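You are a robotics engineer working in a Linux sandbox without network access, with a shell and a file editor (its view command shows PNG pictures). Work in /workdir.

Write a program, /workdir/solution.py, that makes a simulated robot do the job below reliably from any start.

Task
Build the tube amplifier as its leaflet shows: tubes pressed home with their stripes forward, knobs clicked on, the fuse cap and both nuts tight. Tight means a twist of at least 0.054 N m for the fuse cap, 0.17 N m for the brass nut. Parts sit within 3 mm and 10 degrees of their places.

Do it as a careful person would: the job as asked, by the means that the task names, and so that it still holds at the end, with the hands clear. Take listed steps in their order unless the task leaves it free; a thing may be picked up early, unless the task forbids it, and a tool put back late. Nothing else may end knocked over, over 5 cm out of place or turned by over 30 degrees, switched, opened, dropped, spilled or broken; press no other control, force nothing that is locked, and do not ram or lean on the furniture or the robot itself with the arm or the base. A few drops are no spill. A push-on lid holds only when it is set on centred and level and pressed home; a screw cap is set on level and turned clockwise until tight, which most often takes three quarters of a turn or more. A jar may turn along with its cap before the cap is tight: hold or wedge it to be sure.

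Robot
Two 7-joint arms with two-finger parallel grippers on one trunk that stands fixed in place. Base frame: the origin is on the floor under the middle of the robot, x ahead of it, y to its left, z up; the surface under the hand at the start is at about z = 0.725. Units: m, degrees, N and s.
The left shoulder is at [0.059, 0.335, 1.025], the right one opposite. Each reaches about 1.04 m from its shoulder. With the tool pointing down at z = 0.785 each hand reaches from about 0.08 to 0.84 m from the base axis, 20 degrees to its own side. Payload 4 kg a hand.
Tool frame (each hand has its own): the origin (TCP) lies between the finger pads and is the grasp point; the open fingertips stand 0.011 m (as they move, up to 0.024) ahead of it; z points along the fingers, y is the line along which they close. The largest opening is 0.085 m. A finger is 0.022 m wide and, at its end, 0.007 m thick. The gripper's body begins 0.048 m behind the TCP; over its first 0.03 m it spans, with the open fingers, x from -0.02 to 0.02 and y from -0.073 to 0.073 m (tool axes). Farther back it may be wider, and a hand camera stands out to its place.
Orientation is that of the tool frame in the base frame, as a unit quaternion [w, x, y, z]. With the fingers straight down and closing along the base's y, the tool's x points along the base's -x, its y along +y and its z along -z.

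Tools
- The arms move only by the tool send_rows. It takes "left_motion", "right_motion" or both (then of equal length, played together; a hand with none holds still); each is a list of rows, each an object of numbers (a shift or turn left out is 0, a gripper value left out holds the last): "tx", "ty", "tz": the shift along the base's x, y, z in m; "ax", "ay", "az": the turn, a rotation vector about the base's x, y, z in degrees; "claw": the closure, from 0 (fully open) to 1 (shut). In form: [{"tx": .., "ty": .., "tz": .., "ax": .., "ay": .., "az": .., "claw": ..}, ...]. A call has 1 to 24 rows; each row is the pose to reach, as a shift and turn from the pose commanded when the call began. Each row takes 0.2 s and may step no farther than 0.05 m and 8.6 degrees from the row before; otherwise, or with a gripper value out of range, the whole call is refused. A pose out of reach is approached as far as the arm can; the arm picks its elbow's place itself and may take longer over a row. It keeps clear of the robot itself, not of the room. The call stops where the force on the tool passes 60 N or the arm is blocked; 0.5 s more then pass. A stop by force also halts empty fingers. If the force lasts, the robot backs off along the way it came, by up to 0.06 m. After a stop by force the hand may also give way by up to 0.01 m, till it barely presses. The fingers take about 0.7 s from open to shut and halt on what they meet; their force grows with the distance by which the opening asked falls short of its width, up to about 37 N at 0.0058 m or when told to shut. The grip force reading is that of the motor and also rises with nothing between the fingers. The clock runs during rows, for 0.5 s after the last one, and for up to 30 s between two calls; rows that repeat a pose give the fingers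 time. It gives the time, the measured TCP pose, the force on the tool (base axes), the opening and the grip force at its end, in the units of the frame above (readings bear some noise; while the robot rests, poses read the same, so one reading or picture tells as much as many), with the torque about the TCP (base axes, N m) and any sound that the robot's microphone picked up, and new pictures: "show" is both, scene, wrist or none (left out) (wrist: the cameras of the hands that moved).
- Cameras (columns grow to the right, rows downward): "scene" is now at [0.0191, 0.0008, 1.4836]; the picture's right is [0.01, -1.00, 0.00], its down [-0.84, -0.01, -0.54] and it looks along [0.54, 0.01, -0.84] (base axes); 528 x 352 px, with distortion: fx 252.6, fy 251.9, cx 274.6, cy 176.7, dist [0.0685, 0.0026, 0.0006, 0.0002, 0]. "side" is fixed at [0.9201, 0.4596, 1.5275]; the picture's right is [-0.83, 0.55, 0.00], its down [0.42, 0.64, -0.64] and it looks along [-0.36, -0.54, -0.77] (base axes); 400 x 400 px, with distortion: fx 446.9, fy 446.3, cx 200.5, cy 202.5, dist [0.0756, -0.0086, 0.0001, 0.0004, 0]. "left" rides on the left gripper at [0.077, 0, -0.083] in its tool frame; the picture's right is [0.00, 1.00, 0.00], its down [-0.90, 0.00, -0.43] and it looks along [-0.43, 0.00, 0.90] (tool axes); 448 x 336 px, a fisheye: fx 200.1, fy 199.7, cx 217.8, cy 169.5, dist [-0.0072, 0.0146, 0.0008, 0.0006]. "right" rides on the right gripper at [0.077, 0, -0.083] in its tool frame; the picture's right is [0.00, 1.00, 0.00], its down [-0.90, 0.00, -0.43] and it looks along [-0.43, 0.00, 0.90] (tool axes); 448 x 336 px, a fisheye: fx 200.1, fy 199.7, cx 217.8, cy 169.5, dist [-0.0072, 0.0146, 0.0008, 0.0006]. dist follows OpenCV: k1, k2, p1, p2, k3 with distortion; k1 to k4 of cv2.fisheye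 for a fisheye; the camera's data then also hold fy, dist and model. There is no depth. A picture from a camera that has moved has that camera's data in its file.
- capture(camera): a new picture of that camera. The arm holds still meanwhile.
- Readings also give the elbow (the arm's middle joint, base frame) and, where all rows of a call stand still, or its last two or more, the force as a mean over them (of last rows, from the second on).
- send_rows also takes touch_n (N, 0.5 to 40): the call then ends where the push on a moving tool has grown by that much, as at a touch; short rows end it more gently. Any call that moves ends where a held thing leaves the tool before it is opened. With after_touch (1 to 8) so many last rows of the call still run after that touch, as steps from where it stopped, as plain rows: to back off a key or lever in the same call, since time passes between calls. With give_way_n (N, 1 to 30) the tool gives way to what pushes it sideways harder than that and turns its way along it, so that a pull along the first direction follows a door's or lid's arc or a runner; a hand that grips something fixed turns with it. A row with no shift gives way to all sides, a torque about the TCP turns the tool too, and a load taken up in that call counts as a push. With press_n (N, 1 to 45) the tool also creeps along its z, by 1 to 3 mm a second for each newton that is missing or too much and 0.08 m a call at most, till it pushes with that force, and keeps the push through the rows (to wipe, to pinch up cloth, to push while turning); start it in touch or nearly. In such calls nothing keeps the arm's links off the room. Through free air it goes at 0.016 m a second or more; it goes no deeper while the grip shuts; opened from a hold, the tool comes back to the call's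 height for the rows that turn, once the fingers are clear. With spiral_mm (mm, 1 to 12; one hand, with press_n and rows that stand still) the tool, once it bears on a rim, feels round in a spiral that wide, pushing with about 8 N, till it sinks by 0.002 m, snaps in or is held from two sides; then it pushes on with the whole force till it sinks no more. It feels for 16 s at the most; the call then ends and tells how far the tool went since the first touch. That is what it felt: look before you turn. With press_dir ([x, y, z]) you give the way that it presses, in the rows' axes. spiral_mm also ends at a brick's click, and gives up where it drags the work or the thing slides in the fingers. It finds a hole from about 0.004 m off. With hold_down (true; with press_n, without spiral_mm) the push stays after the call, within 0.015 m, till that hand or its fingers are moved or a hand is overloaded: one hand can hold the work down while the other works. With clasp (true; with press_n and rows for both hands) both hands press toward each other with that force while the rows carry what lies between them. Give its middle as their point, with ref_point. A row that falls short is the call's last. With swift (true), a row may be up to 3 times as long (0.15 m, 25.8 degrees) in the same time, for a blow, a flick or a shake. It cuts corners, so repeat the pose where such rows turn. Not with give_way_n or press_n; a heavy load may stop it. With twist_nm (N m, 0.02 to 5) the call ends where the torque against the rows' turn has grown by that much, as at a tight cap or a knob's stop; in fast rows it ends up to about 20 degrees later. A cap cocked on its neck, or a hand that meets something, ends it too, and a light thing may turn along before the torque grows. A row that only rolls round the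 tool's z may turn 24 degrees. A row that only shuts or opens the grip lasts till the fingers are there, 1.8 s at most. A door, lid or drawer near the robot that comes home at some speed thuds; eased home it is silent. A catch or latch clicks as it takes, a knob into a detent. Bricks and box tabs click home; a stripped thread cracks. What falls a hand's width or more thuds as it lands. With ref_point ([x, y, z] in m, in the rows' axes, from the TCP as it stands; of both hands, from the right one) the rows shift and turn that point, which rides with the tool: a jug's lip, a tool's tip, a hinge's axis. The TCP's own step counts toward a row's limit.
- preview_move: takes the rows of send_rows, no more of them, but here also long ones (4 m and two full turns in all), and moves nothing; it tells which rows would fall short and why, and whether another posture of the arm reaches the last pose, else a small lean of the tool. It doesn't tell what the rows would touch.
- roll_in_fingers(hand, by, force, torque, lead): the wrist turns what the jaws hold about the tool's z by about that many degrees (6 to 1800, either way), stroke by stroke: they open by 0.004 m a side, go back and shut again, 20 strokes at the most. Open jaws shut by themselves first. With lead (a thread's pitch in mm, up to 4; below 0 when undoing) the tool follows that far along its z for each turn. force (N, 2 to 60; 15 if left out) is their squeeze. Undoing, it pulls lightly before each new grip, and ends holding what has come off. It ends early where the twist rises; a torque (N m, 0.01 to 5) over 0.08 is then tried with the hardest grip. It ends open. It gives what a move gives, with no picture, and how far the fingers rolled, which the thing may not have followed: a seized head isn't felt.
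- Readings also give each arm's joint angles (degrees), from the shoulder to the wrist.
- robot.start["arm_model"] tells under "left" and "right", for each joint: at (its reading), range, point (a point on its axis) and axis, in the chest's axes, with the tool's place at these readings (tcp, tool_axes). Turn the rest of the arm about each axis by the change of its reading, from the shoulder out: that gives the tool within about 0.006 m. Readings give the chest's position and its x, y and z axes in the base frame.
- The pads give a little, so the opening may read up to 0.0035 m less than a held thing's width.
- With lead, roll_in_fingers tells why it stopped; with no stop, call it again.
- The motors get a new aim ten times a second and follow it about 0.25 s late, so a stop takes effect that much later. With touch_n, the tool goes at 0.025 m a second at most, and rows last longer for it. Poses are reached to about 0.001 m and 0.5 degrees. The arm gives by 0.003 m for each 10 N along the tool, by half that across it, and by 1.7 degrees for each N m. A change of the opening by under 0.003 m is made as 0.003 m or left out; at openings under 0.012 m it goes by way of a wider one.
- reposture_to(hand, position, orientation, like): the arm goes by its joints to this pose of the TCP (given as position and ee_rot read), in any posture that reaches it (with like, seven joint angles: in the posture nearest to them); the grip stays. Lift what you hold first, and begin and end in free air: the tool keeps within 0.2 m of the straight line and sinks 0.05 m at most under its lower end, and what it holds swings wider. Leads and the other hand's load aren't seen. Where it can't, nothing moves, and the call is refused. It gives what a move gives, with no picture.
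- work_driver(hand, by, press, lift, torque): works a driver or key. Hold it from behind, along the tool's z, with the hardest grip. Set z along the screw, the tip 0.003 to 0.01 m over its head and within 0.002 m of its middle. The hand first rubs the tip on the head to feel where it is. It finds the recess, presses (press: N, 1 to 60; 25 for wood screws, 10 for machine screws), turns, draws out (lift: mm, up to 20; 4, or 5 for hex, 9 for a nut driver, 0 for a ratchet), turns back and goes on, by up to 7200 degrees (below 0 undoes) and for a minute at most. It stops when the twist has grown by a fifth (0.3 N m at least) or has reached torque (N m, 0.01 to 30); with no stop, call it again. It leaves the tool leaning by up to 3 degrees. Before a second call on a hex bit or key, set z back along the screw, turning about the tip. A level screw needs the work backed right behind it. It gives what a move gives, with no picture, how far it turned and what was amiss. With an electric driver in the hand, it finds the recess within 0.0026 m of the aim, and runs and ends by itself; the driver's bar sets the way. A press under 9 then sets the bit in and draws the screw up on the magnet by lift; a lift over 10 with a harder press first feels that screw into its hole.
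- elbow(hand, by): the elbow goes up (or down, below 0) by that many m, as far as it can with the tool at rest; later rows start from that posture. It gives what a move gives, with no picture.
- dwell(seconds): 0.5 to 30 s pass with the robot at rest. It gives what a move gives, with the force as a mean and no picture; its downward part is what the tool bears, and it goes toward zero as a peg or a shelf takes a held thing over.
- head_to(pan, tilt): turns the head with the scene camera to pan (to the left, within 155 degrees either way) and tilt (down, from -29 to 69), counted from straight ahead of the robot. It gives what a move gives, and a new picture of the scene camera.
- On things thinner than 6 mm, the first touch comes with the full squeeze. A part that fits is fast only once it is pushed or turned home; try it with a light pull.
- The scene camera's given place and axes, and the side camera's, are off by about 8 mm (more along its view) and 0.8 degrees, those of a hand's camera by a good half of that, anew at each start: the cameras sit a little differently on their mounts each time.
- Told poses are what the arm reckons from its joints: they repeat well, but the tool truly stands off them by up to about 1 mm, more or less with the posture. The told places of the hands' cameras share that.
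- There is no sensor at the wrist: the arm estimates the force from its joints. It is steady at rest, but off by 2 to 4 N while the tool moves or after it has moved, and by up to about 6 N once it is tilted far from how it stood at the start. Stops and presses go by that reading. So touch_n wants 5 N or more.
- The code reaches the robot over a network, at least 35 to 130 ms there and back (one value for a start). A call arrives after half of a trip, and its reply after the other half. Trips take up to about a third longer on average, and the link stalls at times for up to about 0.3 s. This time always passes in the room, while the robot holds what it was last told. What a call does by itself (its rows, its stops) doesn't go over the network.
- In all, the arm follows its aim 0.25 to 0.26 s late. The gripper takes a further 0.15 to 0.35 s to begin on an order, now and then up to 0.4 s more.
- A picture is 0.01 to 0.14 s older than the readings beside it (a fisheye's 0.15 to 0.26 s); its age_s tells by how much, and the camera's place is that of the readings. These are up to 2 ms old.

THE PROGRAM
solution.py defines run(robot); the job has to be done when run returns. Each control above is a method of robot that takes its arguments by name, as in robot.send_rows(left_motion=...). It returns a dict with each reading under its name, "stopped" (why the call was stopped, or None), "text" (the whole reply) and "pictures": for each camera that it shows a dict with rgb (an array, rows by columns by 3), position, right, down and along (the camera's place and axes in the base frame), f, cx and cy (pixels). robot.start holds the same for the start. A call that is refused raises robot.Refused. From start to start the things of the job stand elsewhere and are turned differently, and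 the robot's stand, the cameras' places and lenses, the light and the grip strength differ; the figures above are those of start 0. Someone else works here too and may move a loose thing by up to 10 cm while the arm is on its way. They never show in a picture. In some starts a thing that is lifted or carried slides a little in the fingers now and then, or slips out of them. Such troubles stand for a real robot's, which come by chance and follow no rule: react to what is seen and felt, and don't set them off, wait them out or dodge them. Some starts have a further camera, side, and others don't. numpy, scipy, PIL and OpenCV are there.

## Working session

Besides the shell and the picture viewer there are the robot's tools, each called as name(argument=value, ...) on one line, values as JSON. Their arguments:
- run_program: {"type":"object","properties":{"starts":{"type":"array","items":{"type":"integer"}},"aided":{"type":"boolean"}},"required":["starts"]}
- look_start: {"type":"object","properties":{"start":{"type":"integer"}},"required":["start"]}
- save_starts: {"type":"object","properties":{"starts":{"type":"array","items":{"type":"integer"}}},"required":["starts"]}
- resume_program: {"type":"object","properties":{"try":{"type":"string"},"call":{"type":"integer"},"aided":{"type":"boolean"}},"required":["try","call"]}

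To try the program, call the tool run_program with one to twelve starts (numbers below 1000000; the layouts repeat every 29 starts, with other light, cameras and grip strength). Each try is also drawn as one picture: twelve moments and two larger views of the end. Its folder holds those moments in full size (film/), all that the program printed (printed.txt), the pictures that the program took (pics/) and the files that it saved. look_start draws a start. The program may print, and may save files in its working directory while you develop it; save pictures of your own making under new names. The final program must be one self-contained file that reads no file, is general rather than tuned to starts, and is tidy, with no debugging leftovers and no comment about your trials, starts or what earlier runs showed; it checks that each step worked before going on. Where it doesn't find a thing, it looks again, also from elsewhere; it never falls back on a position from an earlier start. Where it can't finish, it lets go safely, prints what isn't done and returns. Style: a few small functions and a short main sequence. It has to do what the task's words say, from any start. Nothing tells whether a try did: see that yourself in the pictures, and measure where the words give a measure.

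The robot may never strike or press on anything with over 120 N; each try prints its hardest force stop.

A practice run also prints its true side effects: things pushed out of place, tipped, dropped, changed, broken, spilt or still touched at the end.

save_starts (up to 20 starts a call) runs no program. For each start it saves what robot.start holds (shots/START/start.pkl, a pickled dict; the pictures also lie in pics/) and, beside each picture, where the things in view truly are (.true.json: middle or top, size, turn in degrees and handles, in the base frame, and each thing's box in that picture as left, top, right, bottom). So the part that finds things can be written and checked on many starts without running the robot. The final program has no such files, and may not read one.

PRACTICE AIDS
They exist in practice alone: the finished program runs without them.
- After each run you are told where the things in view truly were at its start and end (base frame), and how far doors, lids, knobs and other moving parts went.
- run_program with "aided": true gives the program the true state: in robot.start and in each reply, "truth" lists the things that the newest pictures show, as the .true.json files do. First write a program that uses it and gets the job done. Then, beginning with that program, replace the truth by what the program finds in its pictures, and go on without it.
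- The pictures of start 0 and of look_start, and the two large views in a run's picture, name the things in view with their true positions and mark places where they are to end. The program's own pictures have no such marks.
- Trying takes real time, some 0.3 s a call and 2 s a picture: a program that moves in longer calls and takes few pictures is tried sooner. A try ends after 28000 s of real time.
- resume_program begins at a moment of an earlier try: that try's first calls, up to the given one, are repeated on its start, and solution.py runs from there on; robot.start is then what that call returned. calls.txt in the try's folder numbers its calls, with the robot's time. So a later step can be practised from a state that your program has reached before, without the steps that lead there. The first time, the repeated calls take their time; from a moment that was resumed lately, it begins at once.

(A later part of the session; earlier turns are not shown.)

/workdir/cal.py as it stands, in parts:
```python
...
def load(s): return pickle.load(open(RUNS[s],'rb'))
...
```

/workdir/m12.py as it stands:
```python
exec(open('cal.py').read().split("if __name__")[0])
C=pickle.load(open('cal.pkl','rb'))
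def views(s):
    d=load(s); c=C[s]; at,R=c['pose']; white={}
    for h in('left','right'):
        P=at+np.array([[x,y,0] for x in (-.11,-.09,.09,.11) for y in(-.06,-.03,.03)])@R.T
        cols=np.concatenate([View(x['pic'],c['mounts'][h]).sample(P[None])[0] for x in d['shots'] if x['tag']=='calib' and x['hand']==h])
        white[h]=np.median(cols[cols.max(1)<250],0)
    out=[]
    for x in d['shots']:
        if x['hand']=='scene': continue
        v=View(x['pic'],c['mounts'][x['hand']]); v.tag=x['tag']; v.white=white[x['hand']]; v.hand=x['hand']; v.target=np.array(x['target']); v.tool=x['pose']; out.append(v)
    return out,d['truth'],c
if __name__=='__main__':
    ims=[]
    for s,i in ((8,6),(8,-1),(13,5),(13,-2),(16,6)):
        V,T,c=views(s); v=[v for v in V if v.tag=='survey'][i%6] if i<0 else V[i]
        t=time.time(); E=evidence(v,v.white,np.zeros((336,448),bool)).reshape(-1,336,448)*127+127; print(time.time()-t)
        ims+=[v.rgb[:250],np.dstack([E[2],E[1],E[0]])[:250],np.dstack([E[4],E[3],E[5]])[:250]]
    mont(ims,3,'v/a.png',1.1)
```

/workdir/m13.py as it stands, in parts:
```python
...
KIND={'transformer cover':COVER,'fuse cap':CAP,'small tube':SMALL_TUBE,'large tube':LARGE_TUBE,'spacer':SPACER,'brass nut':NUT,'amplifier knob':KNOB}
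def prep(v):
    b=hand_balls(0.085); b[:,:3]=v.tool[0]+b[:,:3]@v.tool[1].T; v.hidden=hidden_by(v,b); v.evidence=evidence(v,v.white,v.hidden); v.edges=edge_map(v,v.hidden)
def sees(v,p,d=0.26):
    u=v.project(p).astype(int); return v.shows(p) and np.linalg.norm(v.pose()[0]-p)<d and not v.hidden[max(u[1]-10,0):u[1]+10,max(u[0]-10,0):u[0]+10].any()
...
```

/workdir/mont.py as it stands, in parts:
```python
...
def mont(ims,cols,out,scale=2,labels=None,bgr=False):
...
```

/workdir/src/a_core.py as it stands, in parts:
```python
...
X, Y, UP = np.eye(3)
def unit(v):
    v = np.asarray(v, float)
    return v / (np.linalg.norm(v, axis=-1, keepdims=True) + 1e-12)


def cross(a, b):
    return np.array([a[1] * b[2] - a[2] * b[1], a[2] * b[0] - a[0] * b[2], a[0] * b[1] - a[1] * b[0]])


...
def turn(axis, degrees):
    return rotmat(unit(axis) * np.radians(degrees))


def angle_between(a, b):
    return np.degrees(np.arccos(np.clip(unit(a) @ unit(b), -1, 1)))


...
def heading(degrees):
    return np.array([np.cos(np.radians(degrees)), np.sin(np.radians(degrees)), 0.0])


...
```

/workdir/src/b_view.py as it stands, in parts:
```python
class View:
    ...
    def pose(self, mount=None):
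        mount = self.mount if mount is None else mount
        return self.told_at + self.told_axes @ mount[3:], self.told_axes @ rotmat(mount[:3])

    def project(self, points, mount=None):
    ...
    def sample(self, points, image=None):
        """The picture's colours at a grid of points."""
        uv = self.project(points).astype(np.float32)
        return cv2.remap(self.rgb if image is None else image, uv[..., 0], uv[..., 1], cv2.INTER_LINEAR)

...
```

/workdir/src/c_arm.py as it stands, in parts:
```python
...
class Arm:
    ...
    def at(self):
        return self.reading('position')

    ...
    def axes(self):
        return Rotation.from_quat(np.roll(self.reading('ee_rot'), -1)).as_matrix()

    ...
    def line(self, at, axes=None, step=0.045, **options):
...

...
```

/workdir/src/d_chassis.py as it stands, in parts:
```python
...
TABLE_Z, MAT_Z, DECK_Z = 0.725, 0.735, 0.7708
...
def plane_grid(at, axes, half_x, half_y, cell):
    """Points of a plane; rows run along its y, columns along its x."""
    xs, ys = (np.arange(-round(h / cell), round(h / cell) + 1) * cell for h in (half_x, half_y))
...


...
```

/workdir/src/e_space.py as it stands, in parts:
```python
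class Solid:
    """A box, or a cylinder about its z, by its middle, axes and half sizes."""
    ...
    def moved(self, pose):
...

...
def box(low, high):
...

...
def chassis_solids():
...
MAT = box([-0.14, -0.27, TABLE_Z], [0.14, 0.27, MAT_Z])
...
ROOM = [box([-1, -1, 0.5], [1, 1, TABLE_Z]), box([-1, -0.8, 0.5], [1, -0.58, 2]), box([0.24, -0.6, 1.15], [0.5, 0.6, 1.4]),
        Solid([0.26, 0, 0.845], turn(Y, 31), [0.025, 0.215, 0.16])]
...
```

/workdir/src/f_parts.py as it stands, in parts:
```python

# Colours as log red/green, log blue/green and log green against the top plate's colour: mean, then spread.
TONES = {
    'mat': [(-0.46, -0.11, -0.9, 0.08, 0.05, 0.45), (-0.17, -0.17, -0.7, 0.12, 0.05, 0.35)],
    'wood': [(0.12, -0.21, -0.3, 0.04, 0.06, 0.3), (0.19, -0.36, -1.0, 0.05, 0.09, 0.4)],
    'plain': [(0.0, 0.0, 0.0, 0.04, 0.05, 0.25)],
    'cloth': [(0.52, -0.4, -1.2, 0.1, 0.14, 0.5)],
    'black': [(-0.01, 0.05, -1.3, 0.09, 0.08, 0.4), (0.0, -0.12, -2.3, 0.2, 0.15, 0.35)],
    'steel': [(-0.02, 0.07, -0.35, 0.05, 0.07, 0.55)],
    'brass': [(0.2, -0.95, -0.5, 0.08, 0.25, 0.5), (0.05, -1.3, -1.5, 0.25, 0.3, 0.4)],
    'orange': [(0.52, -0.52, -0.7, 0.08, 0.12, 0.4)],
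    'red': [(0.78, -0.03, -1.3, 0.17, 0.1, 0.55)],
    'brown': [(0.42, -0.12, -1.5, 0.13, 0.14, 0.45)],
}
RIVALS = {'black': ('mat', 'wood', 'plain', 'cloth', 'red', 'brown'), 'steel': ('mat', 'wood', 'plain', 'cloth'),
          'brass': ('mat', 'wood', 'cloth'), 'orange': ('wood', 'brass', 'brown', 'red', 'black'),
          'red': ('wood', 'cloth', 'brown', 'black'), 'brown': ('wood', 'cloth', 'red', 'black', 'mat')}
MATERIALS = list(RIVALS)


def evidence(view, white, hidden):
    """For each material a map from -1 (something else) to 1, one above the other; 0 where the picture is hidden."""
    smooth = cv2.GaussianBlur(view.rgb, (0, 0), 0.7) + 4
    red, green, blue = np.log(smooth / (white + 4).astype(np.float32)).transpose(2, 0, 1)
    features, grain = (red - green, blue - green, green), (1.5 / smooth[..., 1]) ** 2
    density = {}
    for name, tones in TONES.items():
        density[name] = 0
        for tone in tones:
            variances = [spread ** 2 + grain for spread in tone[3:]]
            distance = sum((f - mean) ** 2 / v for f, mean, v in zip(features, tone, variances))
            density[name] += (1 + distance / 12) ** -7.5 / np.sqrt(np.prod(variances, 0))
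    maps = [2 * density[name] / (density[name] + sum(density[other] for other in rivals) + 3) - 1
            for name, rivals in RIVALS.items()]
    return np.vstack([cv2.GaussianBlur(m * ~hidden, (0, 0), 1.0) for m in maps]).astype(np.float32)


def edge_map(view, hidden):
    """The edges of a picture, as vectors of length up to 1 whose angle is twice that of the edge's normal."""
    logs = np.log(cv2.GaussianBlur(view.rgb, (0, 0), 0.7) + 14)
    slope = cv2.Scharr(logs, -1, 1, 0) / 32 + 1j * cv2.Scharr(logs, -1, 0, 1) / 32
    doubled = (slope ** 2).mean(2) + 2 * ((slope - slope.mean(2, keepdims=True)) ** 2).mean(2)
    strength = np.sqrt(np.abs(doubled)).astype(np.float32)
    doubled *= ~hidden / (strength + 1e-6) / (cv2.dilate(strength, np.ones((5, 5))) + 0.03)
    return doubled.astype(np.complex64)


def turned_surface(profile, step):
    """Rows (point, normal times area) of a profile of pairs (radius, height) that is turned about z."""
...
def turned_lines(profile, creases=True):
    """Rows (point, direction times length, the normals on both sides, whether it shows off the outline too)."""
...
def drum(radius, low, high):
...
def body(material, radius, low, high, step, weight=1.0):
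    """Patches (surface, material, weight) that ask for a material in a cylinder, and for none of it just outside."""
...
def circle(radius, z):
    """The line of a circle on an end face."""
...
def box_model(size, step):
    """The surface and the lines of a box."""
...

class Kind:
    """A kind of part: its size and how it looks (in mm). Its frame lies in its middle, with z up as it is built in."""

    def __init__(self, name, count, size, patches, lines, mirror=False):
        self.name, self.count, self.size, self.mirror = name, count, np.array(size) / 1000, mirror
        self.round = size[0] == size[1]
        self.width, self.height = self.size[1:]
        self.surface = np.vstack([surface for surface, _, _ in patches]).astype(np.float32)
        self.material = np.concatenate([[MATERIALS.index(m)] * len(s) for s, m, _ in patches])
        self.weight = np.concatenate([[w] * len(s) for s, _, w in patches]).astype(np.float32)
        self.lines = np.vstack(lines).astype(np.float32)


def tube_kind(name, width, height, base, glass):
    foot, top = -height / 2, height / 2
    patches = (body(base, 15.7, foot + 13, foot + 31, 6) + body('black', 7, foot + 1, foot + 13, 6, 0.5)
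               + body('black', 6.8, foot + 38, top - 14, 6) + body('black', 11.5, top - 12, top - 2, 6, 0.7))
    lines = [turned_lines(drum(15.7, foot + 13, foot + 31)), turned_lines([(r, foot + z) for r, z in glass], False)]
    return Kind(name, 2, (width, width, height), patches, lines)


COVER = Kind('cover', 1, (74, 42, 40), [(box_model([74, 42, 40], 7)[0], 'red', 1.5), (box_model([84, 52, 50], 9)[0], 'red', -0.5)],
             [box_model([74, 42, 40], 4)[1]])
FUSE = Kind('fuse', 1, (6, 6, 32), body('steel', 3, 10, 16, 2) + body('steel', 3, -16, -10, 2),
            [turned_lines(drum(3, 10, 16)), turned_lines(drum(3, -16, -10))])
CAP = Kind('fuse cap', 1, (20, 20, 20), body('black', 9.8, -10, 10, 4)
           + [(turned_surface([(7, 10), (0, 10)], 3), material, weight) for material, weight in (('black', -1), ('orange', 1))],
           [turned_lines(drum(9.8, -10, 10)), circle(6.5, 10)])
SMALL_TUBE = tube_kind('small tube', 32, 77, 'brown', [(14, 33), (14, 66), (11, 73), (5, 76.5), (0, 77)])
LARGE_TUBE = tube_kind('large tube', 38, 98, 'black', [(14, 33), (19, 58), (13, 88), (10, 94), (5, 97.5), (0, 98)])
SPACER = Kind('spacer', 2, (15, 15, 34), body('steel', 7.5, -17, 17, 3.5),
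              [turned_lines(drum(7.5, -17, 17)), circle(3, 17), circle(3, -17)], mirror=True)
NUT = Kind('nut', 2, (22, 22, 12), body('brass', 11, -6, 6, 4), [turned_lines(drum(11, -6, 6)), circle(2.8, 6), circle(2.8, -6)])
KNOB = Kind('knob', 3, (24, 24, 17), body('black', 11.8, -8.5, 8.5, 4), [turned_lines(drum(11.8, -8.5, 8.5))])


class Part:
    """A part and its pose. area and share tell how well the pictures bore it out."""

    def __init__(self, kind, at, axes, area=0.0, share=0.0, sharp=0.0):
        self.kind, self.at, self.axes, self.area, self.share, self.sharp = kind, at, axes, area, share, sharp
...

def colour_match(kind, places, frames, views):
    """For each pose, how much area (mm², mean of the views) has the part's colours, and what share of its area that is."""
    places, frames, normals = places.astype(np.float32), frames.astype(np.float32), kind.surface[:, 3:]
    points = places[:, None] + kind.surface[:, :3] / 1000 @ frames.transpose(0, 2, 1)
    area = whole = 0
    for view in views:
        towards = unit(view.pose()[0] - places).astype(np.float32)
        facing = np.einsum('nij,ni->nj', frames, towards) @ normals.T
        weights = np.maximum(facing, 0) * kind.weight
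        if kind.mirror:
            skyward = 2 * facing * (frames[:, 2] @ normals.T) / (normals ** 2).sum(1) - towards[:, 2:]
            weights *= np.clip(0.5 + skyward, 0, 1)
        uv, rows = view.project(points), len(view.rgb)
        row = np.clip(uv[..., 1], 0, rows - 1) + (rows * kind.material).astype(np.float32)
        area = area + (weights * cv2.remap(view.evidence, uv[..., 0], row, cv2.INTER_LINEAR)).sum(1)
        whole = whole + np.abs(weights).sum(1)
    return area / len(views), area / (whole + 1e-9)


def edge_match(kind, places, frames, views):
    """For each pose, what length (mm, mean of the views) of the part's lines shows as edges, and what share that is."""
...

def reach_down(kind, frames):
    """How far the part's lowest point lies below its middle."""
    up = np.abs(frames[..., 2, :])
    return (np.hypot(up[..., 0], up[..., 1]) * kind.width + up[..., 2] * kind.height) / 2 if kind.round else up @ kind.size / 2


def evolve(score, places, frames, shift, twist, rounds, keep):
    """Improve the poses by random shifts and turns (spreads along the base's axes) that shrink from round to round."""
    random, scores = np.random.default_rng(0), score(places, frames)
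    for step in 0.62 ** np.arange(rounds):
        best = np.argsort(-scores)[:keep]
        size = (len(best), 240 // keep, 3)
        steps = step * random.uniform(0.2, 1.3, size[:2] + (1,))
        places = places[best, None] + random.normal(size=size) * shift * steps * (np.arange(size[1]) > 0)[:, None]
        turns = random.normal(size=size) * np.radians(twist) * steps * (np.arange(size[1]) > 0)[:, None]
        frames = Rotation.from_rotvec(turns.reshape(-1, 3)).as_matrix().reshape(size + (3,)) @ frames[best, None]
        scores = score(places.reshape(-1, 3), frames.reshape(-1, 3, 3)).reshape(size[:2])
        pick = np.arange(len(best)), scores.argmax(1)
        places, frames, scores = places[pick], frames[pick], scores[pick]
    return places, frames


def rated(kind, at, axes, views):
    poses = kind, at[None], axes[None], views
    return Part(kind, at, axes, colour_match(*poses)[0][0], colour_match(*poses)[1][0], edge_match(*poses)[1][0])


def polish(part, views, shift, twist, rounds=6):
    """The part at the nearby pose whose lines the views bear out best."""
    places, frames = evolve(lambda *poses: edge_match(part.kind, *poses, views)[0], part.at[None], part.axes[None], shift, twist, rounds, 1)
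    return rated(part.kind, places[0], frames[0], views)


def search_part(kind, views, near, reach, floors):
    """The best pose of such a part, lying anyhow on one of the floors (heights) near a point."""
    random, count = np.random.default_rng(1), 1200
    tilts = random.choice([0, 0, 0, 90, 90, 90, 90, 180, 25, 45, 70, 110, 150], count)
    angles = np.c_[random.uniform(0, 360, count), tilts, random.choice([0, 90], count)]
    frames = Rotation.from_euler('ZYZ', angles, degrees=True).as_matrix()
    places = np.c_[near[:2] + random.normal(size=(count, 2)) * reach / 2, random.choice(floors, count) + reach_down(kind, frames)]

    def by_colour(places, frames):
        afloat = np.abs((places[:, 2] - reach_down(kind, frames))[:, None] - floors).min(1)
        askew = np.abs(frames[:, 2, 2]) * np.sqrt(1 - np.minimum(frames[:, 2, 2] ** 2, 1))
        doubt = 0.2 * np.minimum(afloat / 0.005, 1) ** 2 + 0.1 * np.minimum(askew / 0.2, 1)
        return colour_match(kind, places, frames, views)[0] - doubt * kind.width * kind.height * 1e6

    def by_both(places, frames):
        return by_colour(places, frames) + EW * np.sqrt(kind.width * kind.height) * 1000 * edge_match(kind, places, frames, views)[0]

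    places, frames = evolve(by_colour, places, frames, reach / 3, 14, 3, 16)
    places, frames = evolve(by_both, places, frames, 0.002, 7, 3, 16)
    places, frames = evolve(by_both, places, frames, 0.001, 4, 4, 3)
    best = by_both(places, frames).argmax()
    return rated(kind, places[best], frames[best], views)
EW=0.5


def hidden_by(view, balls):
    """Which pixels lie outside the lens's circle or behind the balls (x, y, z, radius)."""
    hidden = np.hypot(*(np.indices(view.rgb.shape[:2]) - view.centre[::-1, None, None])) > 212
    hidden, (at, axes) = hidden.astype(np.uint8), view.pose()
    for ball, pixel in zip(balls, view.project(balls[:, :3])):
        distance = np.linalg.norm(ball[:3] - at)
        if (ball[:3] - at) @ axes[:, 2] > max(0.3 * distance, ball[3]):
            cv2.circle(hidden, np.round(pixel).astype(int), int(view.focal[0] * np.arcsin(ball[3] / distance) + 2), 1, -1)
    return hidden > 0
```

View /workdir/v/a.png

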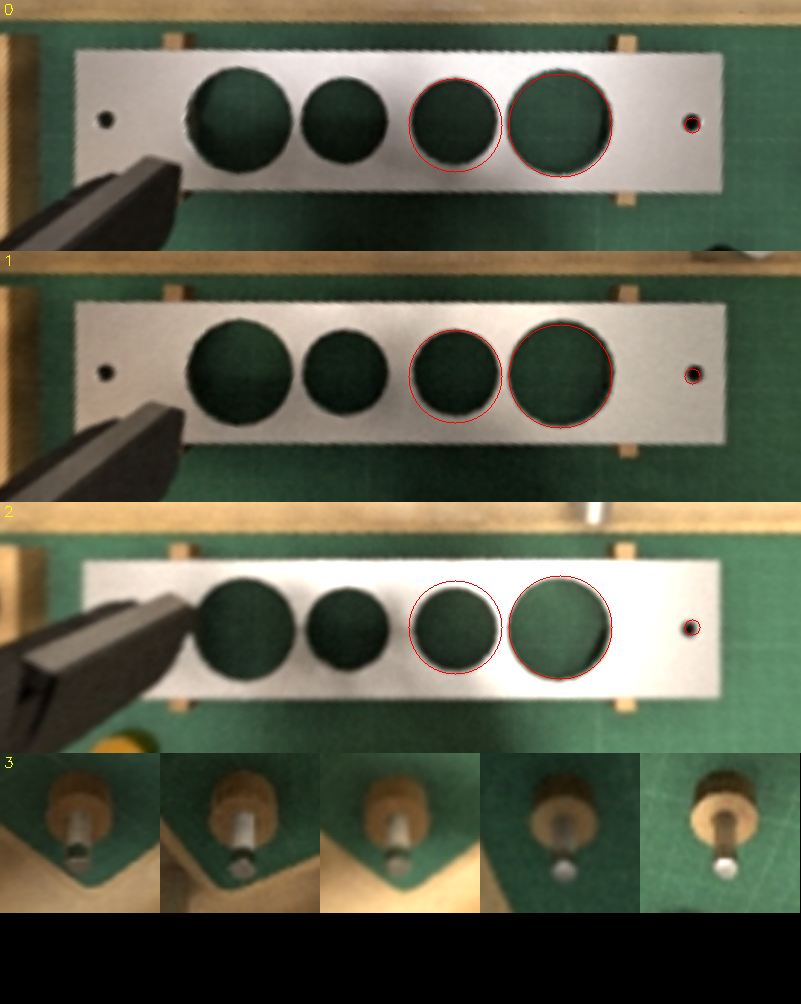

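```bash
cd /workdir; python - <<'E'
s=open('src/f_parts.py').read()
a=s.index('# Colours as'); b=s.index('def edge_map')
s=s[:a]+'''# Colours as log red/green, log blue/green and log green against the top plate's colour: mean, then spread.
TONES = {
    'mat': [(-0.47, -0.10, -0.8, 0.06, 0.05, 0.4), (-0.17, -0.17, -0.7, 0.12, 0.05, 0.35)],
    'wood': [(0.11, -0.18, -0.25, 0.03, 0.045, 0.25), (0.17, -0.28, -0.5, 0.035, 0.05, 0.3), (0.2, -0.38, -1.1, 0.04, 0.08, 0.3)],
    'plain': [(0.0, 0.0, 0.0, 0.035, 0.04, 0.22)],
    'cloth': [(0.56, -0.42, -0.9, 0.05, 0.06, 0.2), (0.62, -0.54, -1.4, 0.06, 0.09, 0.35), (0.35, -0.33, -0.7, 0.1, 0.07, 0.25)],
    'black': [(-0.04, 0.11, -1.1, 0.04, 0.04, 0.35), (0.02, 0.02, -1.5, 0.05, 0.05, 0.35), (0.05, -0.14, -2.1, 0.15, 0.11, 0.4)],
    'steel': [(-0.035, 0.11, -0.2, 0.035, 0.05, 0.4), (0.0, 0.04, -0.7, 0.035, 0.05, 0.35)],
    'brass': [(0.22, -0.98, -0.55, 0.05, 0.13, 0.35), (0.25, -1.3, -1.5, 0.17, 0.22, 0.45), (0.06, -0.65, 0.05, 0.08, 0.17, 0.16)],
    'orange': [(0.52, -0.51, -0.55, 0.05, 0.07, 0.22), (0.58, -0.66, -1.1, 0.06, 0.12, 0.3)],
    'red': [(0.77, 0.01, -1.2, 0.09, 0.05, 0.2), (0.55, 0.04, -0.9, 0.11, 0.05, 0.2), (0.86, -0.15, -1.8, 0.13, 0.12, 0.35)],
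    'brown': [(0.4, -0.16, -1.35, 0.06, 0.07, 0.22), (0.24, 0.0, -0.9, 0.07, 0.05, 0.26), (0.48, -0.3, -1.85, 0.07, 0.09, 0.3)],
}
# For each material, the tones that speak for it and those that speak against it.
MATERIALS = {
    'black': ('black', 'mat wood plain cloth red brown'), 'steel': ('steel', 'mat wood plain cloth'),
    'brass': ('brass', 'mat wood cloth'), 'orange': ('orange', 'wood brass brown red black'),
    'red': ('red', 'wood cloth brown black'), 'brown': ('brown', 'wood cloth red black mat'),
    'mat': ('mat', 'wood plain cloth black'), 'floor': ('mat wood plain', 'cloth black brass red brown'),
}


def evidence(view, white, hidden):
    """For each material a map from -1 (something else) to 1, one above the other; 0 where the picture is hidden."""
    smooth = cv2.GaussianBlur(view.rgb, (0, 0), 0.7) + 4
    red, green, blue = np.log(smooth / (white + 4).astype(np.float32)).transpose(2, 0, 1)
    features, grain = (red - green, blue - green, green), (1.5 / smooth[..., 1]) ** 2
    density = dict.fromkeys(TONES, 0)
    for name, tones in TONES.items():
        for tone in tones:
            variances = [spread ** 2 + grain for spread in tone[3:]]
            distance = sum((f - mean) ** 2 / v for f, mean, v in zip(features, tone, variances))
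            density[name] += (1 + distance / 12) ** -7.5 / np.sqrt(np.prod(variances, 0))
    odds = [[sum(density[name] for name in names.split()) for names in sides] for sides in MATERIALS.values()]
    return np.vstack([cv2.GaussianBlur((pro - con - 3) / (pro + con + 3) * ~hidden, (0, 0), 1.0) for pro, con in odds])


'''+s[b:]
a=s.index('class Kind:'); b=s.index('def colour_match')
s=s[:a]+'''class Kind:
    """A kind of part, in mm. Its frame lies in its middle, with z up as it is built in.
    sign (material, radius, height on its axis) is the blob by which it is first noticed."""

    def __init__(self, name, count, size, sign, patches, lines, hull=None):
        self.name, self.count, self.size, self.sign = name, count, np.array(size) / 1000, sign
        self.round = size[0] == size[1]
        self.width, self.height = self.size[1:]
        self.surface = np.vstack([surface for surface, _, _ in patches]).astype(np.float32)
        self.material = np.concatenate([[list(MATERIALS).index(m)] * len(s) for s, m, _ in patches])
        self.weight = np.concatenate([[w] * len(s) for s, _, w in patches]).astype(np.float32)
        self.lines = np.vstack(lines).astype(np.float32)
        rings = hull or [(size[0] / 2, -size[2] / 2), (size[0] / 2, size[2] / 2)]
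        self.hull = (np.array([r * heading(a) + z * UP for r, z in rings for a in range(0, 360, 24)]) / 1000 if self.round
                     else np.array([[x, y, z] for x in np.linspace(-1, 1, 11) for y in (-1, 1) for z in (-1, 1)]) * self.size / 2)


def tube_kind(name, width, height, base, glass):
    foot, top = -height / 2, height / 2
    glass = [(r, foot + z) for r, z in glass]
    patches = (body(base, 15.7, foot + 13, foot + 31, 6) + body('black', 7, foot + 1, foot + 13, 6, 0.5)
               + body('black', 6.8, foot + 38, top - 14, 6) + body('black', 10, top - 11, top - 2, 6, 0.6))
    return Kind(name, 2, (width, width, height), (base, 14, foot + 22), patches,
                [turned_lines(drum(15.7, foot + 13, foot + 31)), turned_lines(glass, False)],
                [(4, foot), (15.7, foot + 13), (15.7, foot + 31)] + glass[1:-1])


def plate_kind():
    surface, lines = box_model([258, 56, 5], 7)
    holes = [(side * x, radius) for side in (-1, 1) for x, radius in ((22, 17.5), (64, 21.3), (117, 3.4))]
    through = np.any([np.hypot(surface[:, 0] - x, surface[:, 1]) < radius for x, radius in holes], 0)
    patches = [(surface[~through], 'steel', 1.5), (surface[through], 'steel', -0.5), (box_model([268, 66, 5], 12)[0], 'steel', -0.4)]
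    return Kind('guard plate', 1, (258, 56, 5), ('steel', 22, 0), patches,
                [lines] + [circle(radius, z) + np.eye(13)[0] * x for x, radius in holes for z in (-2.5, 2.5)])


COVER = Kind('cover', 1, (74, 42, 40), ('red', 22, 0), [(box_model([74, 42, 40], 7)[0], 'red', 1.5),
             (box_model([84, 52, 50], 9)[0], 'red', -0.5)], [box_model([74, 42, 40], 4)[1]])
FUSE = Kind('fuse', 1, (6, 6, 32), ('steel', 4, 13), body('steel', 3, 10, 16, 2) + body('steel', 3, -16, -10, 2),
            [turned_lines(drum(3, 10, 16)), turned_lines([(2.9, -10), (2.9, 10)]), turned_lines(drum(3, -16, -10))])
CAP = Kind('fuse cap', 1, (20, 20, 20), ('black', 10, 0), body('black', 9.8, -10, 10, 4)
           + [(turned_surface([(7, 10), (0, 10)], 3), material, weight) for material, weight in (('black', -1), ('orange', 1))],
           [turned_lines(drum(9.8, -10, 10)), circle(6.5, 10)])
SMALL_TUBE = tube_kind('small tube', 32, 77, 'brown', [(14.4, 33), (14.4, 64), (11, 72), (5, 76.5), (0, 77)])
LARGE_TUBE = tube_kind('large tube', 38, 98, 'black', [(14, 33), (18.5, 50), (19, 62), (13, 89), (6, 97), (0, 98)])
SPACER = Kind('spacer', 2, (15, 15, 34), ('steel', 7, 0), body('steel', 7.5, -17, 17, 3.5),
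              [turned_lines(drum(7.5, -17, 17)), circle(3, 17), circle(3, -17)])
PLATE = plate_kind()
NUT = Kind('nut', 2, (22, 22, 12), ('brass', 10, 0), body('brass', 11, -6, 6, 4),
           [turned_lines(drum(11, -6, 6)), circle(2.8, 6), circle(2.8, -6)])
KNOB = Kind('knob', 3, (24, 24, 17), ('black', 11, 0), body('black', 11.8, -8.5, 8.5, 4), [turned_lines(drum(11.8, -8.5, 8.5))])
TUBES = SMALL_TUBE, LARGE_TUBE


class Part:
    """A part and its pose. share and sharp tell how well the pictures bore out its colours and its lines."""

    def __init__(self, kind, at, axes, share=0.0, sharp=0.0):
        self.kind, self.at, self.axes, self.share, self.sharp = kind, at, axes, share, sharp

    @property
    def tilt(self):
        return angle_between(self.axes[:, 2], UP)

    def solid(self):
        return Solid(self.at, self.axes, self.kind.size / 2, self.kind.round)


'''+s[b:]
s=s.replace('if kind.mirror:','if kind is SPACER:')
a=s.index('def reach_down'); b=s.index('def evolve')
s=s[:a]+'''def afloat(kind, places, frames, floors):
    """For each pose, the gap between the part and what it would rest on; below 0 where it is sunk in."""
    points = places[:, None] + kind.hull @ frames.transpose(0, 2, 1)
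    return np.min([floor.distance(points).min(1) for floor in floors], 0)


'''+s[b:]
a=s.index('def rated'); b=s.index('def hidden_by')
s=s[:a]+'''def rated(kind, at, axes, views):
    poses = kind, at[None], axes[None], views
    return Part(kind, at, axes, colour_match(*poses)[1][0], edge_match(*poses)[1][0])


def scorer(kind, views, floors, lines):
    """A function that scores poses by their colours, by their lines with this weight, and by how they rest."""
    area = kind.size.max() * kind.width * 1e6

    def score(places, frames):
        askew = np.abs(frames[:, 2, 2]) * np.sqrt(1 - np.minimum(frames[:, 2, 2] ** 2, 1))
        doubt = 0.25 * np.tanh(np.abs(afloat(kind, places, frames, floors)) / 0.005) ** 1.5 + 0.06 * np.minimum(askew / 0.2, 1)
        total = colour_match(kind, places, frames, views)[0] / area - doubt
        return total + lines * edge_match(kind, places, frames, views)[0] / np.sqrt(area) if lines else total

    return score


def fit_part(kind, views, near, reach, floors):
    """The best pose of such a part, lying anyhow on the floors with its sign near a point."""
    random, count = np.random.default_rng(1), 1200
    tilts = random.choice([0, 0, 0, 90, 90, 90, 90, 180, 20, 35, 55, 75, 105, 150], count)
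    angles = np.c_[random.uniform(0, 360, count), tilts, random.choice([0, 90], count)]
    frames = Rotation.from_euler('ZYZ', angles, degrees=True).as_matrix()
    places = near + random.normal(size=(count, 3)) * [reach / 2, reach / 2, 0] - frames[:, :, 2] * kind.sign[2] / 1000
    places[:, 2] = near[2] + kind.height
    for _ in range(4):
        places[:, 2] -= afloat(kind, places, frames, floors)
    places, frames = evolve(scorer(kind, views, floors, 0), places, frames, reach / 3, 14, 3, 16)
    places, frames = evolve(scorer(kind, views, floors, 0.6), places, frames, 0.002, 7, 3, 16)
    places, frames = evolve(scorer(kind, views, floors, 1.2), places, frames, 0.001, 4, 5, 3)
    best = scorer(kind, views, floors, 1.2)(places, frames).argmax()
    return rated(kind, places[best], frames[best], views)


def mosaic(views, grid, material):
    """The evidence for a material at a grid of points, mostly from the nearest views."""
    total = weight = 0
    for view in views:
        nearness = np.linalg.norm(grid - view.pose()[0], axis=-1) ** -3
        total = total + nearness * view.sample(grid, np.split(view.evidence, len(MATERIALS))[list(MATERIALS).index(material)])
        weight = weight + nearness * view.sample(grid, view.clear)
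    return (total / (weight + 0.1)).astype(np.float32)


def blobs(views, sign, near, reach, heights):
    """Places (strength, point) near a point where there is a blob of a material, strongest first."""
    material, radius, _ = sign
    found = []
    for height in heights:
        grid = plane_grid(np.r_[near[:2], height], np.eye(3), reach[0], reach[1], 0.003)
        image = mosaic(views, grid, material)
        strength = cv2.GaussianBlur(image, (0, 0), radius / 5) - cv2.GaussianBlur(image, (0, 0), radius / 1.5)
        tops = (strength == cv2.dilate(strength, np.ones((7, 7)))) & (strength > 0.2)
        found += zip(strength[tops], grid[tops])
    return sorted(found, key=lambda blob: -blob[0])


def best_views(views, point, count):
    """A few near views that show the point from different sides."""
    def cost(view):
        way = view.pose()[0] - point
        around = point + np.array([[heading(a) * 0.012 for a in range(0, 360, 60)]])
        alike = sum(max(0, 1 - angle_between(way, other.pose()[0] - point) / 35) for other in chosen)
        return np.linalg.norm(way) + 0.15 * alike + 1 - view.sample(around, view.clear).mean()

    chosen = []
    for _ in range(min(count, len(views))):
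        view = min((view for view in views if view not in chosen), key=cost)
        chosen += [view] if cost(view) < 0.8 or not chosen else []
    return chosen


'''+s[b:]
open('src/f_parts.py','w').write(s)
E
cat > m20.py <<'E'
exec(open('m13.py').read().split("if __name__=='__main__':\n  F")[0])
KIND.update({'fuse':FUSE,'guard plate':PLATE})
def study(v):
    prep(v); v.clear=(~v.hidden).astype(np.float32)
def floors(T):
    pl=[t for t in T if t['name']=='guard plate'][0]; R=turn(UP,pl['yaw']+90); M=(np.r_[pl['centre'][:2],0]-R@[.095,0,0],R)
    return M,[x.moved(M) for x in (ROOM[0],MAT,box([-0.005,0.15,MAT_Z],[0.13,0.272,0.738]),box([.06,.086,MAT_Z],[.13,.094,.747]),box([.06,-.094,MAT_Z],[.13,-.086,.747]))]
if __name__=='__main__':
  for s in C:
    V,T,c=views(s); V=[v for v in V if v.tag in('calib','survey')]; [study(v) for v in V]; M,fl=floors(T); out=[]; t0=time.time()
    ch=[x.moved(c['pose']) for x in chassis_solids()]
    for k in (COVER,CAP,SMALL_TUBE,LARGE_TUBE,SPACER,NUT,KNOB):
        B=blobs(V,k.sign,M[0]+[0.0,0,0],(0.3,0.42),(0.74,0.76)); K=[]
        for st,p in B:
            if ch[0].distance(np.r_[p[:2],0.76])>0.006 and all(np.linalg.norm((p-q)[:2])>0.015 for _,q in K): K.append((st,p))
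        r=[]
        for t in T:
            if KIND.get(t['name']) is k:
                d=[i for i,(st,p) in enumerate(K) if np.linalg.norm((p-t['centre'])[:2])<(0.036 if k in TUBES else 0.02)]
                r.append('%d:%.1f'%(d[0],K[d[0]][0]) if d else 'MISS')
        out.append(k.name[:2]+'[%d] '%len(K)+' '.join(r))
    print(s,' | '.join(out),round(time.time()-t0))
E
python m20.py
```

```text
1 co[5] 0:1.2 | fu[71] 14:0.5 | sm[19] 1:1.0 3:0.8 | la[52] 1:1.0 9:0.7 | sp[111] 12:0.7 1:1.0 | nu[4] 1:1.1 0:1.2 | kn[62] 1:1.1 0:1.2 2:1.1 4
2 co[3] 0:1.2 | fu[52] 10:0.6 | sm[10] 0:1.1 2:1.0 | la[36] 10:0.6 7:0.7 | sp[90] 27:0.6 16:0.7 | nu[3] 0:1.0 1:1.0 | kn[47] 3:1.0 1:1.1 0:1.1 4
0 co[5] 0:1.3 | fu[75] 9:0.7 | sm[20] 1:1.0 2:0.9 | la[51] 9:0.6 6:0.8 | sp[96] 12:0.8 16:0.7 | nu[3] 0:1.1 1:1.1 | kn[67] 2:1.2 0:1.2 1:1.2 4
10 co[5] 0:1.3 | fu[73] 3:1.1 | sm[22] 1:0.8 2:0.7 | la[46] 0:1.2 8:0.7 | sp[108] 16:0.7 22:0.7 | nu[4] 0:1.1 1:1.0 | kn[67] 5:1.0 1:1.2 0:1.2 4
13 co[5] 0:1.3 | fu[63] 7:0.7 | sm[24] 2:0.6 1:0.9 | la[44] 10:0.6 7:0.7 | sp[101] 11:0.8 3:0.9 | nu[3] 1:0.9 0:1.1 | kn[61] 2:1.1 0:1.2 1:1.1 3
16 co[5] 0:1.1 | fu[61] 11:0.6 | sm[22] 2:0.8 1:1.0 | la[49] 0:1.1 4:1.0 | sp[107] 4:0.9 13:0.7 | nu[2] 0:1.1 1:1.0 | kn[56] 0:1.2 1:1.2 2:1.1 3
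19 co[4] 0:1.2 | fu[75] 11:0.6 | sm[16] 2:1.0 1:1.1 | la[56] 2:1.0 9:0.7 | sp[110] 10:0.7 15:0.7 | nu[3] 0:1.1 1:1.1 | kn[70] 0:1.2 1:1.2 2:1.1 3
20 co[3] 0:1.2 | fu[71] 2:1.2 | sm[17] 2:0.9 0:1.0 | la[44] 4:1.0 0:1.1 | sp[103] 22:0.6 30:0.6 | nu[3] 1:1.0 0:1.1 | kn[62] 0:1.2 5:1.0 1:1.2 3
21 co[3] 0:1.2 | fu[65] 1:1.2 | sm[30] 1:0.9 2:0.7 | la[44] 30:0.4 3:0.9 MISS MISS | sp[96] 6:0.8 10:0.8 | nu[3] 1:1.0 0:1.1 | kn[56] 2:1.1 3:1.0 0:1.2 3
23 co[3] 0:1.1 | fu[68] 15:0.5 | sm[19] 2:0.7 0:1.1 | la[48] 9:0.5 7:0.6 | sp[100] 3:1.0 30:0.6 | nu[4] 0:1.2 1:0.9 | kn[66] 1:1.2 0:1.2 2:1.1 3
4 co[4] 0:1.3 | fu[76] 0:1.2 | sm[28] 0:1.1 2:1.0 | la[49] 6:0.9 11:0.7 | sp[112] 21:0.7 15:0.7 | nu[3] 1:0.9 0:1.2 MISS | kn[69] 0:1.2 3:1.1 2:1.1 4
5 co[5] 0:1.2 | fu[65] 7:0.7 | sm[19] 0:1.0 2:0.8 | la[39] 8:0.5 7:0.6 | sp[94] 2:1.0 12:0.8 | nu[3] 1:1.1 0:1.2 | kn[59] 3:1.0 0:1.2 1:1.1 MISS 3
7 co[4] 0:1.2 | fu[81] 11:0.7 | sm[26] 1:1.1 2:1.0 | la[55] 3:1.0 0:1.2 | sp[95] 40:0.5 4:1.0 | nu[3] 0:1.0 1:0.8 | kn[76] 2:1.2 0:1.2 3:1.2 3
8 co[5] 0:1.2 | fu[81] 3:1.2 | sm[27] 2:1.0 0:1.0 | la[52] 0:1.1 1:1.1 | sp[106] 1:1.1 41:0.5 | nu[2] 0:1.2 1:1.2 | kn[81] 0:1.3 2:1.2 1:1.2 3
```

```bash
cd /workdir; sed -i "s/'steel': ('steel', 'mat wood plain cloth')/'steel': ('steel', 'mat wood plain cloth black')/" src/f_parts.py; cat > m21.py <<'E'
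exec(open('m20.py').read().split("if __name__=='__main__':\n  for")[0])
from multiprocessing import Pool
cv2.setNumThreads(1)
def job(s):
    V,T,c=views(s); V=[v for v in V if v.tag in('calib','survey')]; [study(v) for v in V]; M,fl=floors(T); out=[]; t0=time.time()
    ch=[x.moved(c['pose']) for x in chassis_solids()][:1]+[ROOM[3].moved(M),box([.06,-.135,.7],[.13,.135,.8]).moved(M)]
    for k in (COVER,CAP,SMALL_TUBE,LARGE_TUBE,SPACER,NUT,KNOB):
        B=blobs(V,k.sign,M[0]+[0.0,0,0],(0.3,0.42),(0.74,0.76)); K=[]
        for st,p in B:
            if min(x.distance(np.r_[p[:2],0.76]) for x in ch)>0.006 and all(np.linalg.norm((p-q)[:2])>0.015 for _,q in K): K.append((st,p))
        for i,(st,p) in enumerate(K[:{CAP:11,LARGE_TUBE:11,SPACER:10,KNOB:7}.get(k,4)]):
            f=fit_part(k,best_views(V,p,3),p,0.01,fl)
            t=min([t for t in T if t['name'] in KIND],key=lambda t:np.linalg.norm(f.at-t['centre'])); d=np.linalg.norm(f.at-t['centre'])
            out.append((s,k.name,i,st,f.share,f.sharp,KIND[t['name']].name,d,f.tilt,t['tilt'],tuple(t['centre']),f.at))
    print(s,round(time.time()-t0),end='; ',flush=True)
    return out
R=sum(Pool(2).map(job,list(C)),[]); pickle.dump(R,open('r21.pkl','wb'))
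E
cat > m22.py <<'E'
import pickle,numpy as np,cv2
R=pickle.load(open('r21.pkl','rb')); ims=[]
for k in dict.fromkeys(r[1] for r in R):
    im=np.full((260,260,3),255,np.uint8); cv2.putText(im,k,(5,15),0,.5,(0,0,0)); cv2.line(im,(100,0),(100,260),(200,200,200)); cv2.line(im,(0,160),(260,160),(200,200,200)); cv2.rectangle(im,(0,0),(259,259),0)
    good={}
    for r in R:
        if r[1]==k:
            ok=r[6]==k and r[7]<0.008; col=(0,160,0) if ok else (0,200,255) if r[6]==k and r[7]<0.04 else (255,0,0) if r[7]<0.04 else (0,0,255)
            cv2.circle(im,(int(100+r[4]*160),int(160-(r[5]-0.3)*300)),2,col,-1)
            if ok: good[r[0],r[10]]=min(r[2],good.get((r[0],r[10]),99))
    print(k,len(good),'max rank',sorted(good.values())[-3:]); ims.append(im)
ims.append(ims[0]*0); cv2.imwrite('v/a.png',np.vstack([np.hstack(ims[:4]),np.hstack(ims[4:])]))
E
export OMP_NUM_THREADS=1; python m21.py; python m22.py
```

```text
0 61; 1 64; 10 66; 2 65; 13 80; 19 77; 20 76; 16 77; 21 68; 4 71; 23 74; 5 77; 7 72; 
Still running in the background as job /tmp/bash_jobs.1000/65863926d1e4 (pid 3321).
```

View /workdir/v/a.png

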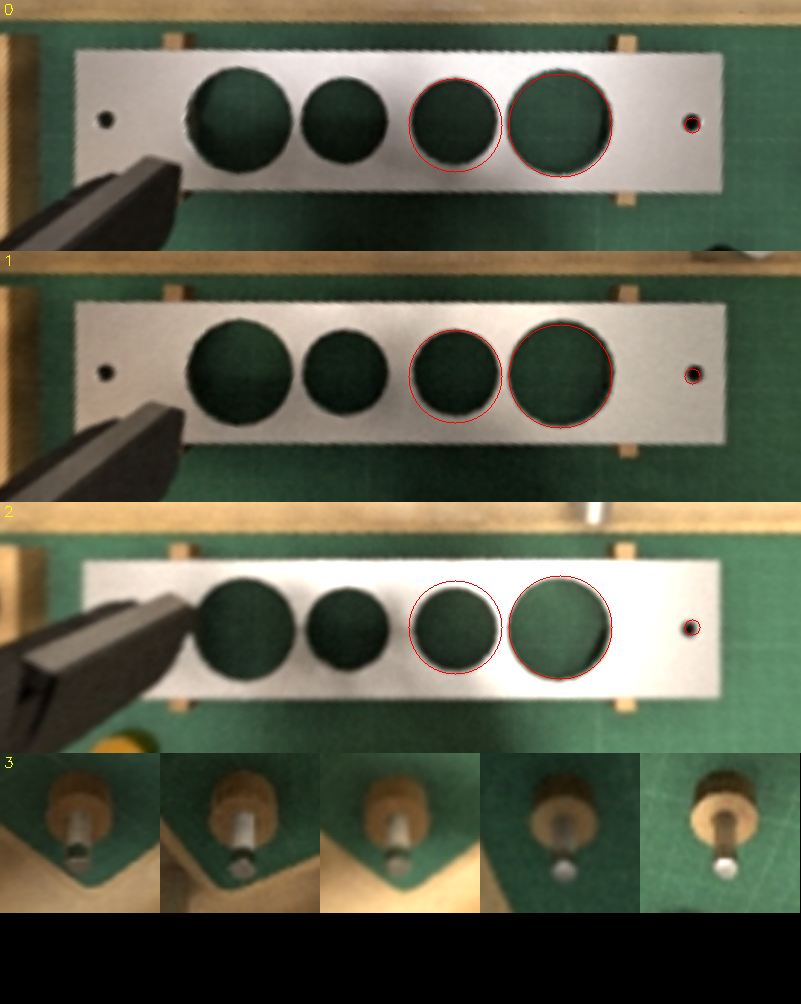

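```bash
sleep 20; cat /tmp/bash_jobs.1000/65863926d1e4/stdout /tmp/bash_jobs.1000/65863926d1e4/stderr; ls -la /workdir/v/a.png
```

```text
0 61; 1 64; 10 66; 2 65; 13 80; 19 77; 20 76; 16 77; 21 68; 4 71; 23 74; 5 77; 7 72; 8 70; cover 14 max rank [0, 0, 0]
fuse cap 10 max rank [9, 10, 10]
small tube 27 max rank [2, 2, 3]
large tube 26 max rank [9, 10, 10]
spacer 26 max rank [2, 2, 4]
nut 28 max rank [1, 1, 1]
knob 42 max rank [3, 5, 5]
-rw-r--r-- 1 agent agent 29317 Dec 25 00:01 /workdir/v/a.png
```

View /workdir/v/a.png

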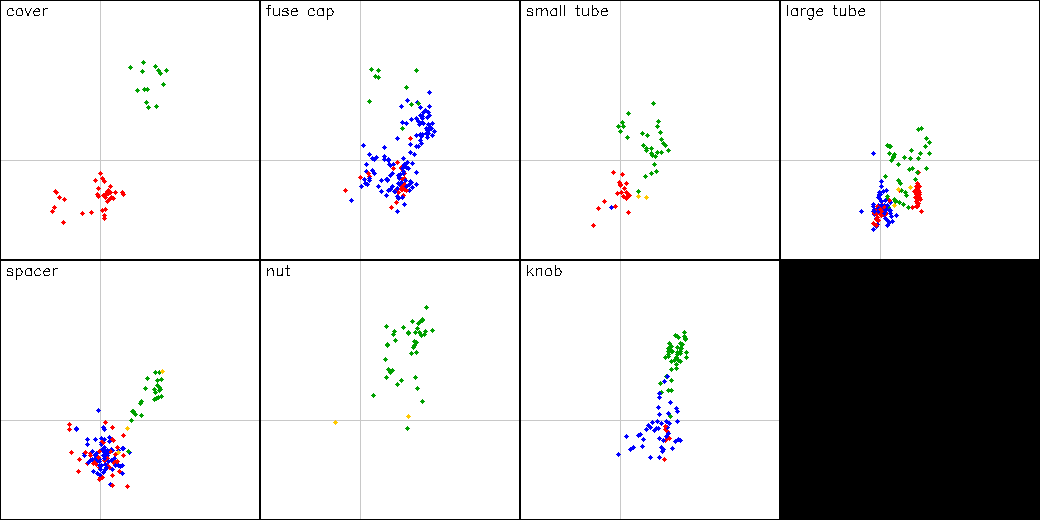

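```bash
cd /workdir; cat > m23.py <<'E'
exec(open('m20.py').read().split("if __name__=='__main__':\n  for")[0])
F=pickle.load(open('fits.pkl','rb')); A={}; caps=[]
for s in C:
    V,T,c=views(s)
    for (s2,p),(n,at,ax,t,idx) in F.items():
        if s2!=s or np.abs(at-p).max()>0.003: continue
        for i in idx[:2]:
            v=V[i]; e=unit(v.pose()[0]-at)
            if 'tube' in n and abs(e@ax[:,2])<0.35:
                study(v); g=plane_grid(at,np.c_[ax[:,2],unit(cross(e,ax[:,2]))],0.055,0.025,0.0002); E=np.split(v.evidence,len(MATERIALS))
                A.setdefault(n,[]).append([v.sample(g)*200/v.white,np.dstack([v.sample(g,E[0]),v.sample(g,E[5]),v.sample(g,E[0])])*127+127,np.dstack([v.sample(g,np.abs(v.edges))*255]*3)])
            if n=='fuse cap' and len(caps)<9 and i==idx[0]:
                study(v); E=np.split(v.evidence,len(MATERIALS)); u=tuple(map(float,v.project(at)))
                caps.append(np.vstack([cv2.resize(cv2.getRectSubPix(x.astype(np.float32),(40,40),u),(122,122)) for x in (v.rgb*220/v.white.max(),np.dstack([E[3],E[0],E[0]])*127+127)]).clip(0,255))
ims=[]
for n,a in A.items():
    m=np.mean(a,0).clip(0,255); print(n,len(a))
    for im in m:
        for x in range(-50,51,10): im[:8,275+x*5]=(255,255,0)
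        for y in range(-20,21,5): im[125+y*5,:8]=(255,255,0)
    ims.append(np.vstack(m))
mont([np.vstack([np.hstack(ims),np.pad(np.hstack(caps),((0,0),(0,1102-122*len(caps)),(0,0)))])],1,'v/a.png',0.9)
E
python m23.py
```

```text
large tube 16
small tube 30
```

View /workdir/v/a.png

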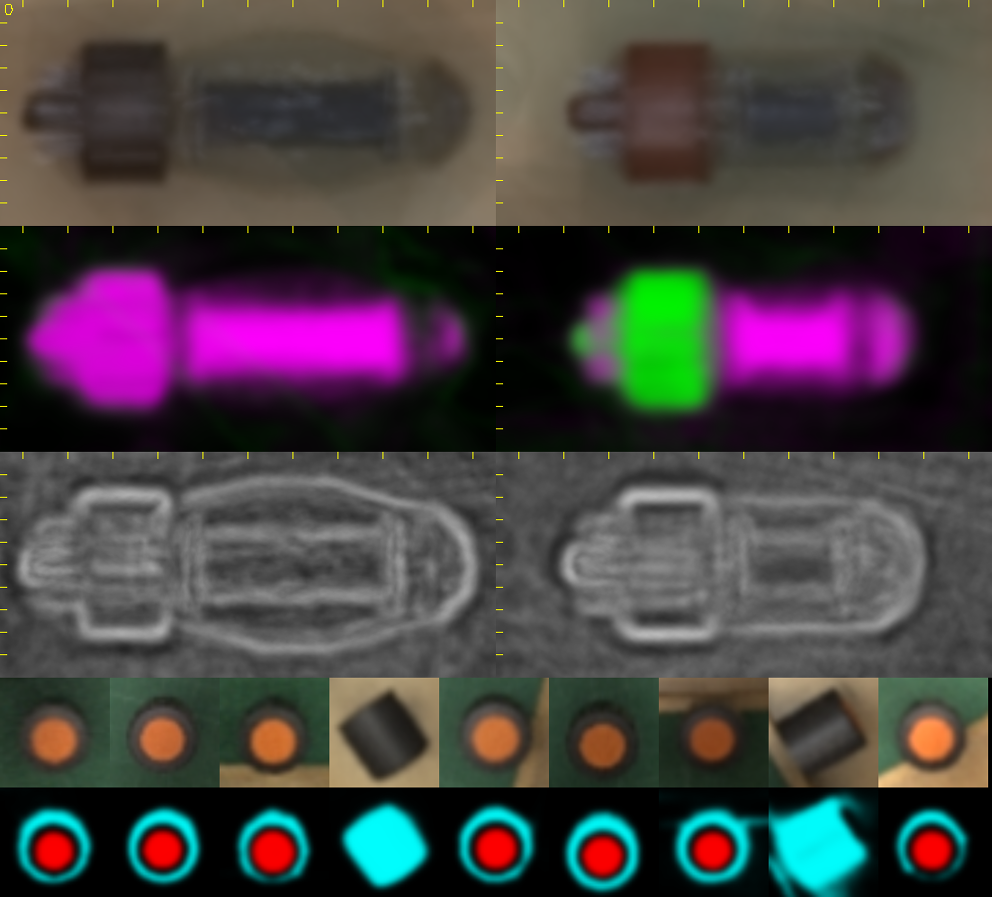

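```bash
cd /workdir; cat > m24.py <<'E'
exec(open('m20.py').read().split("if __name__=='__main__':\n  for")[0])
ims=[];lab=[]
for s,name,tl in ((16,'cover',(90,90)),(21,'cover',(0,20)),(5,'knob',(180,180)),(5,'knob',(0,0)),(8,'knob',(80,100)),(2,'knob',(80,100)),(20,'knob',(80,100)),(13,'knob',(20,40))):
    V,T,c=views(s); [prep(v) for v in V]
    t=[t for t in T if name in t['name'] and tl[0]<=t['tilt']<=tl[1]][0]; p=np.array(t['centre']); U=[v for v in V if sees(v,p,0.33)]
    for v in U: v.clear=(~v.hidden).astype(np.float32)
    for v in best_views(U,p,5):
        h=int(max(t['size'])*200/np.linalg.norm(v.pose()[0]-p)*1.5)
        ims.append(cv2.resize(np.clip(255*(cv2.getRectSubPix(v.rgb,(h,h),tuple(map(float,v.project(p))))/v.white.max())**0.7,0,255),(110,110),interpolation=cv2.INTER_CUBIC).clip(0,255)); lab.append(f"{s} {t['tilt']}")
mont(ims,10,'v/a.png',1,lab)
E
python m24.py
```

```text
(no output)
```

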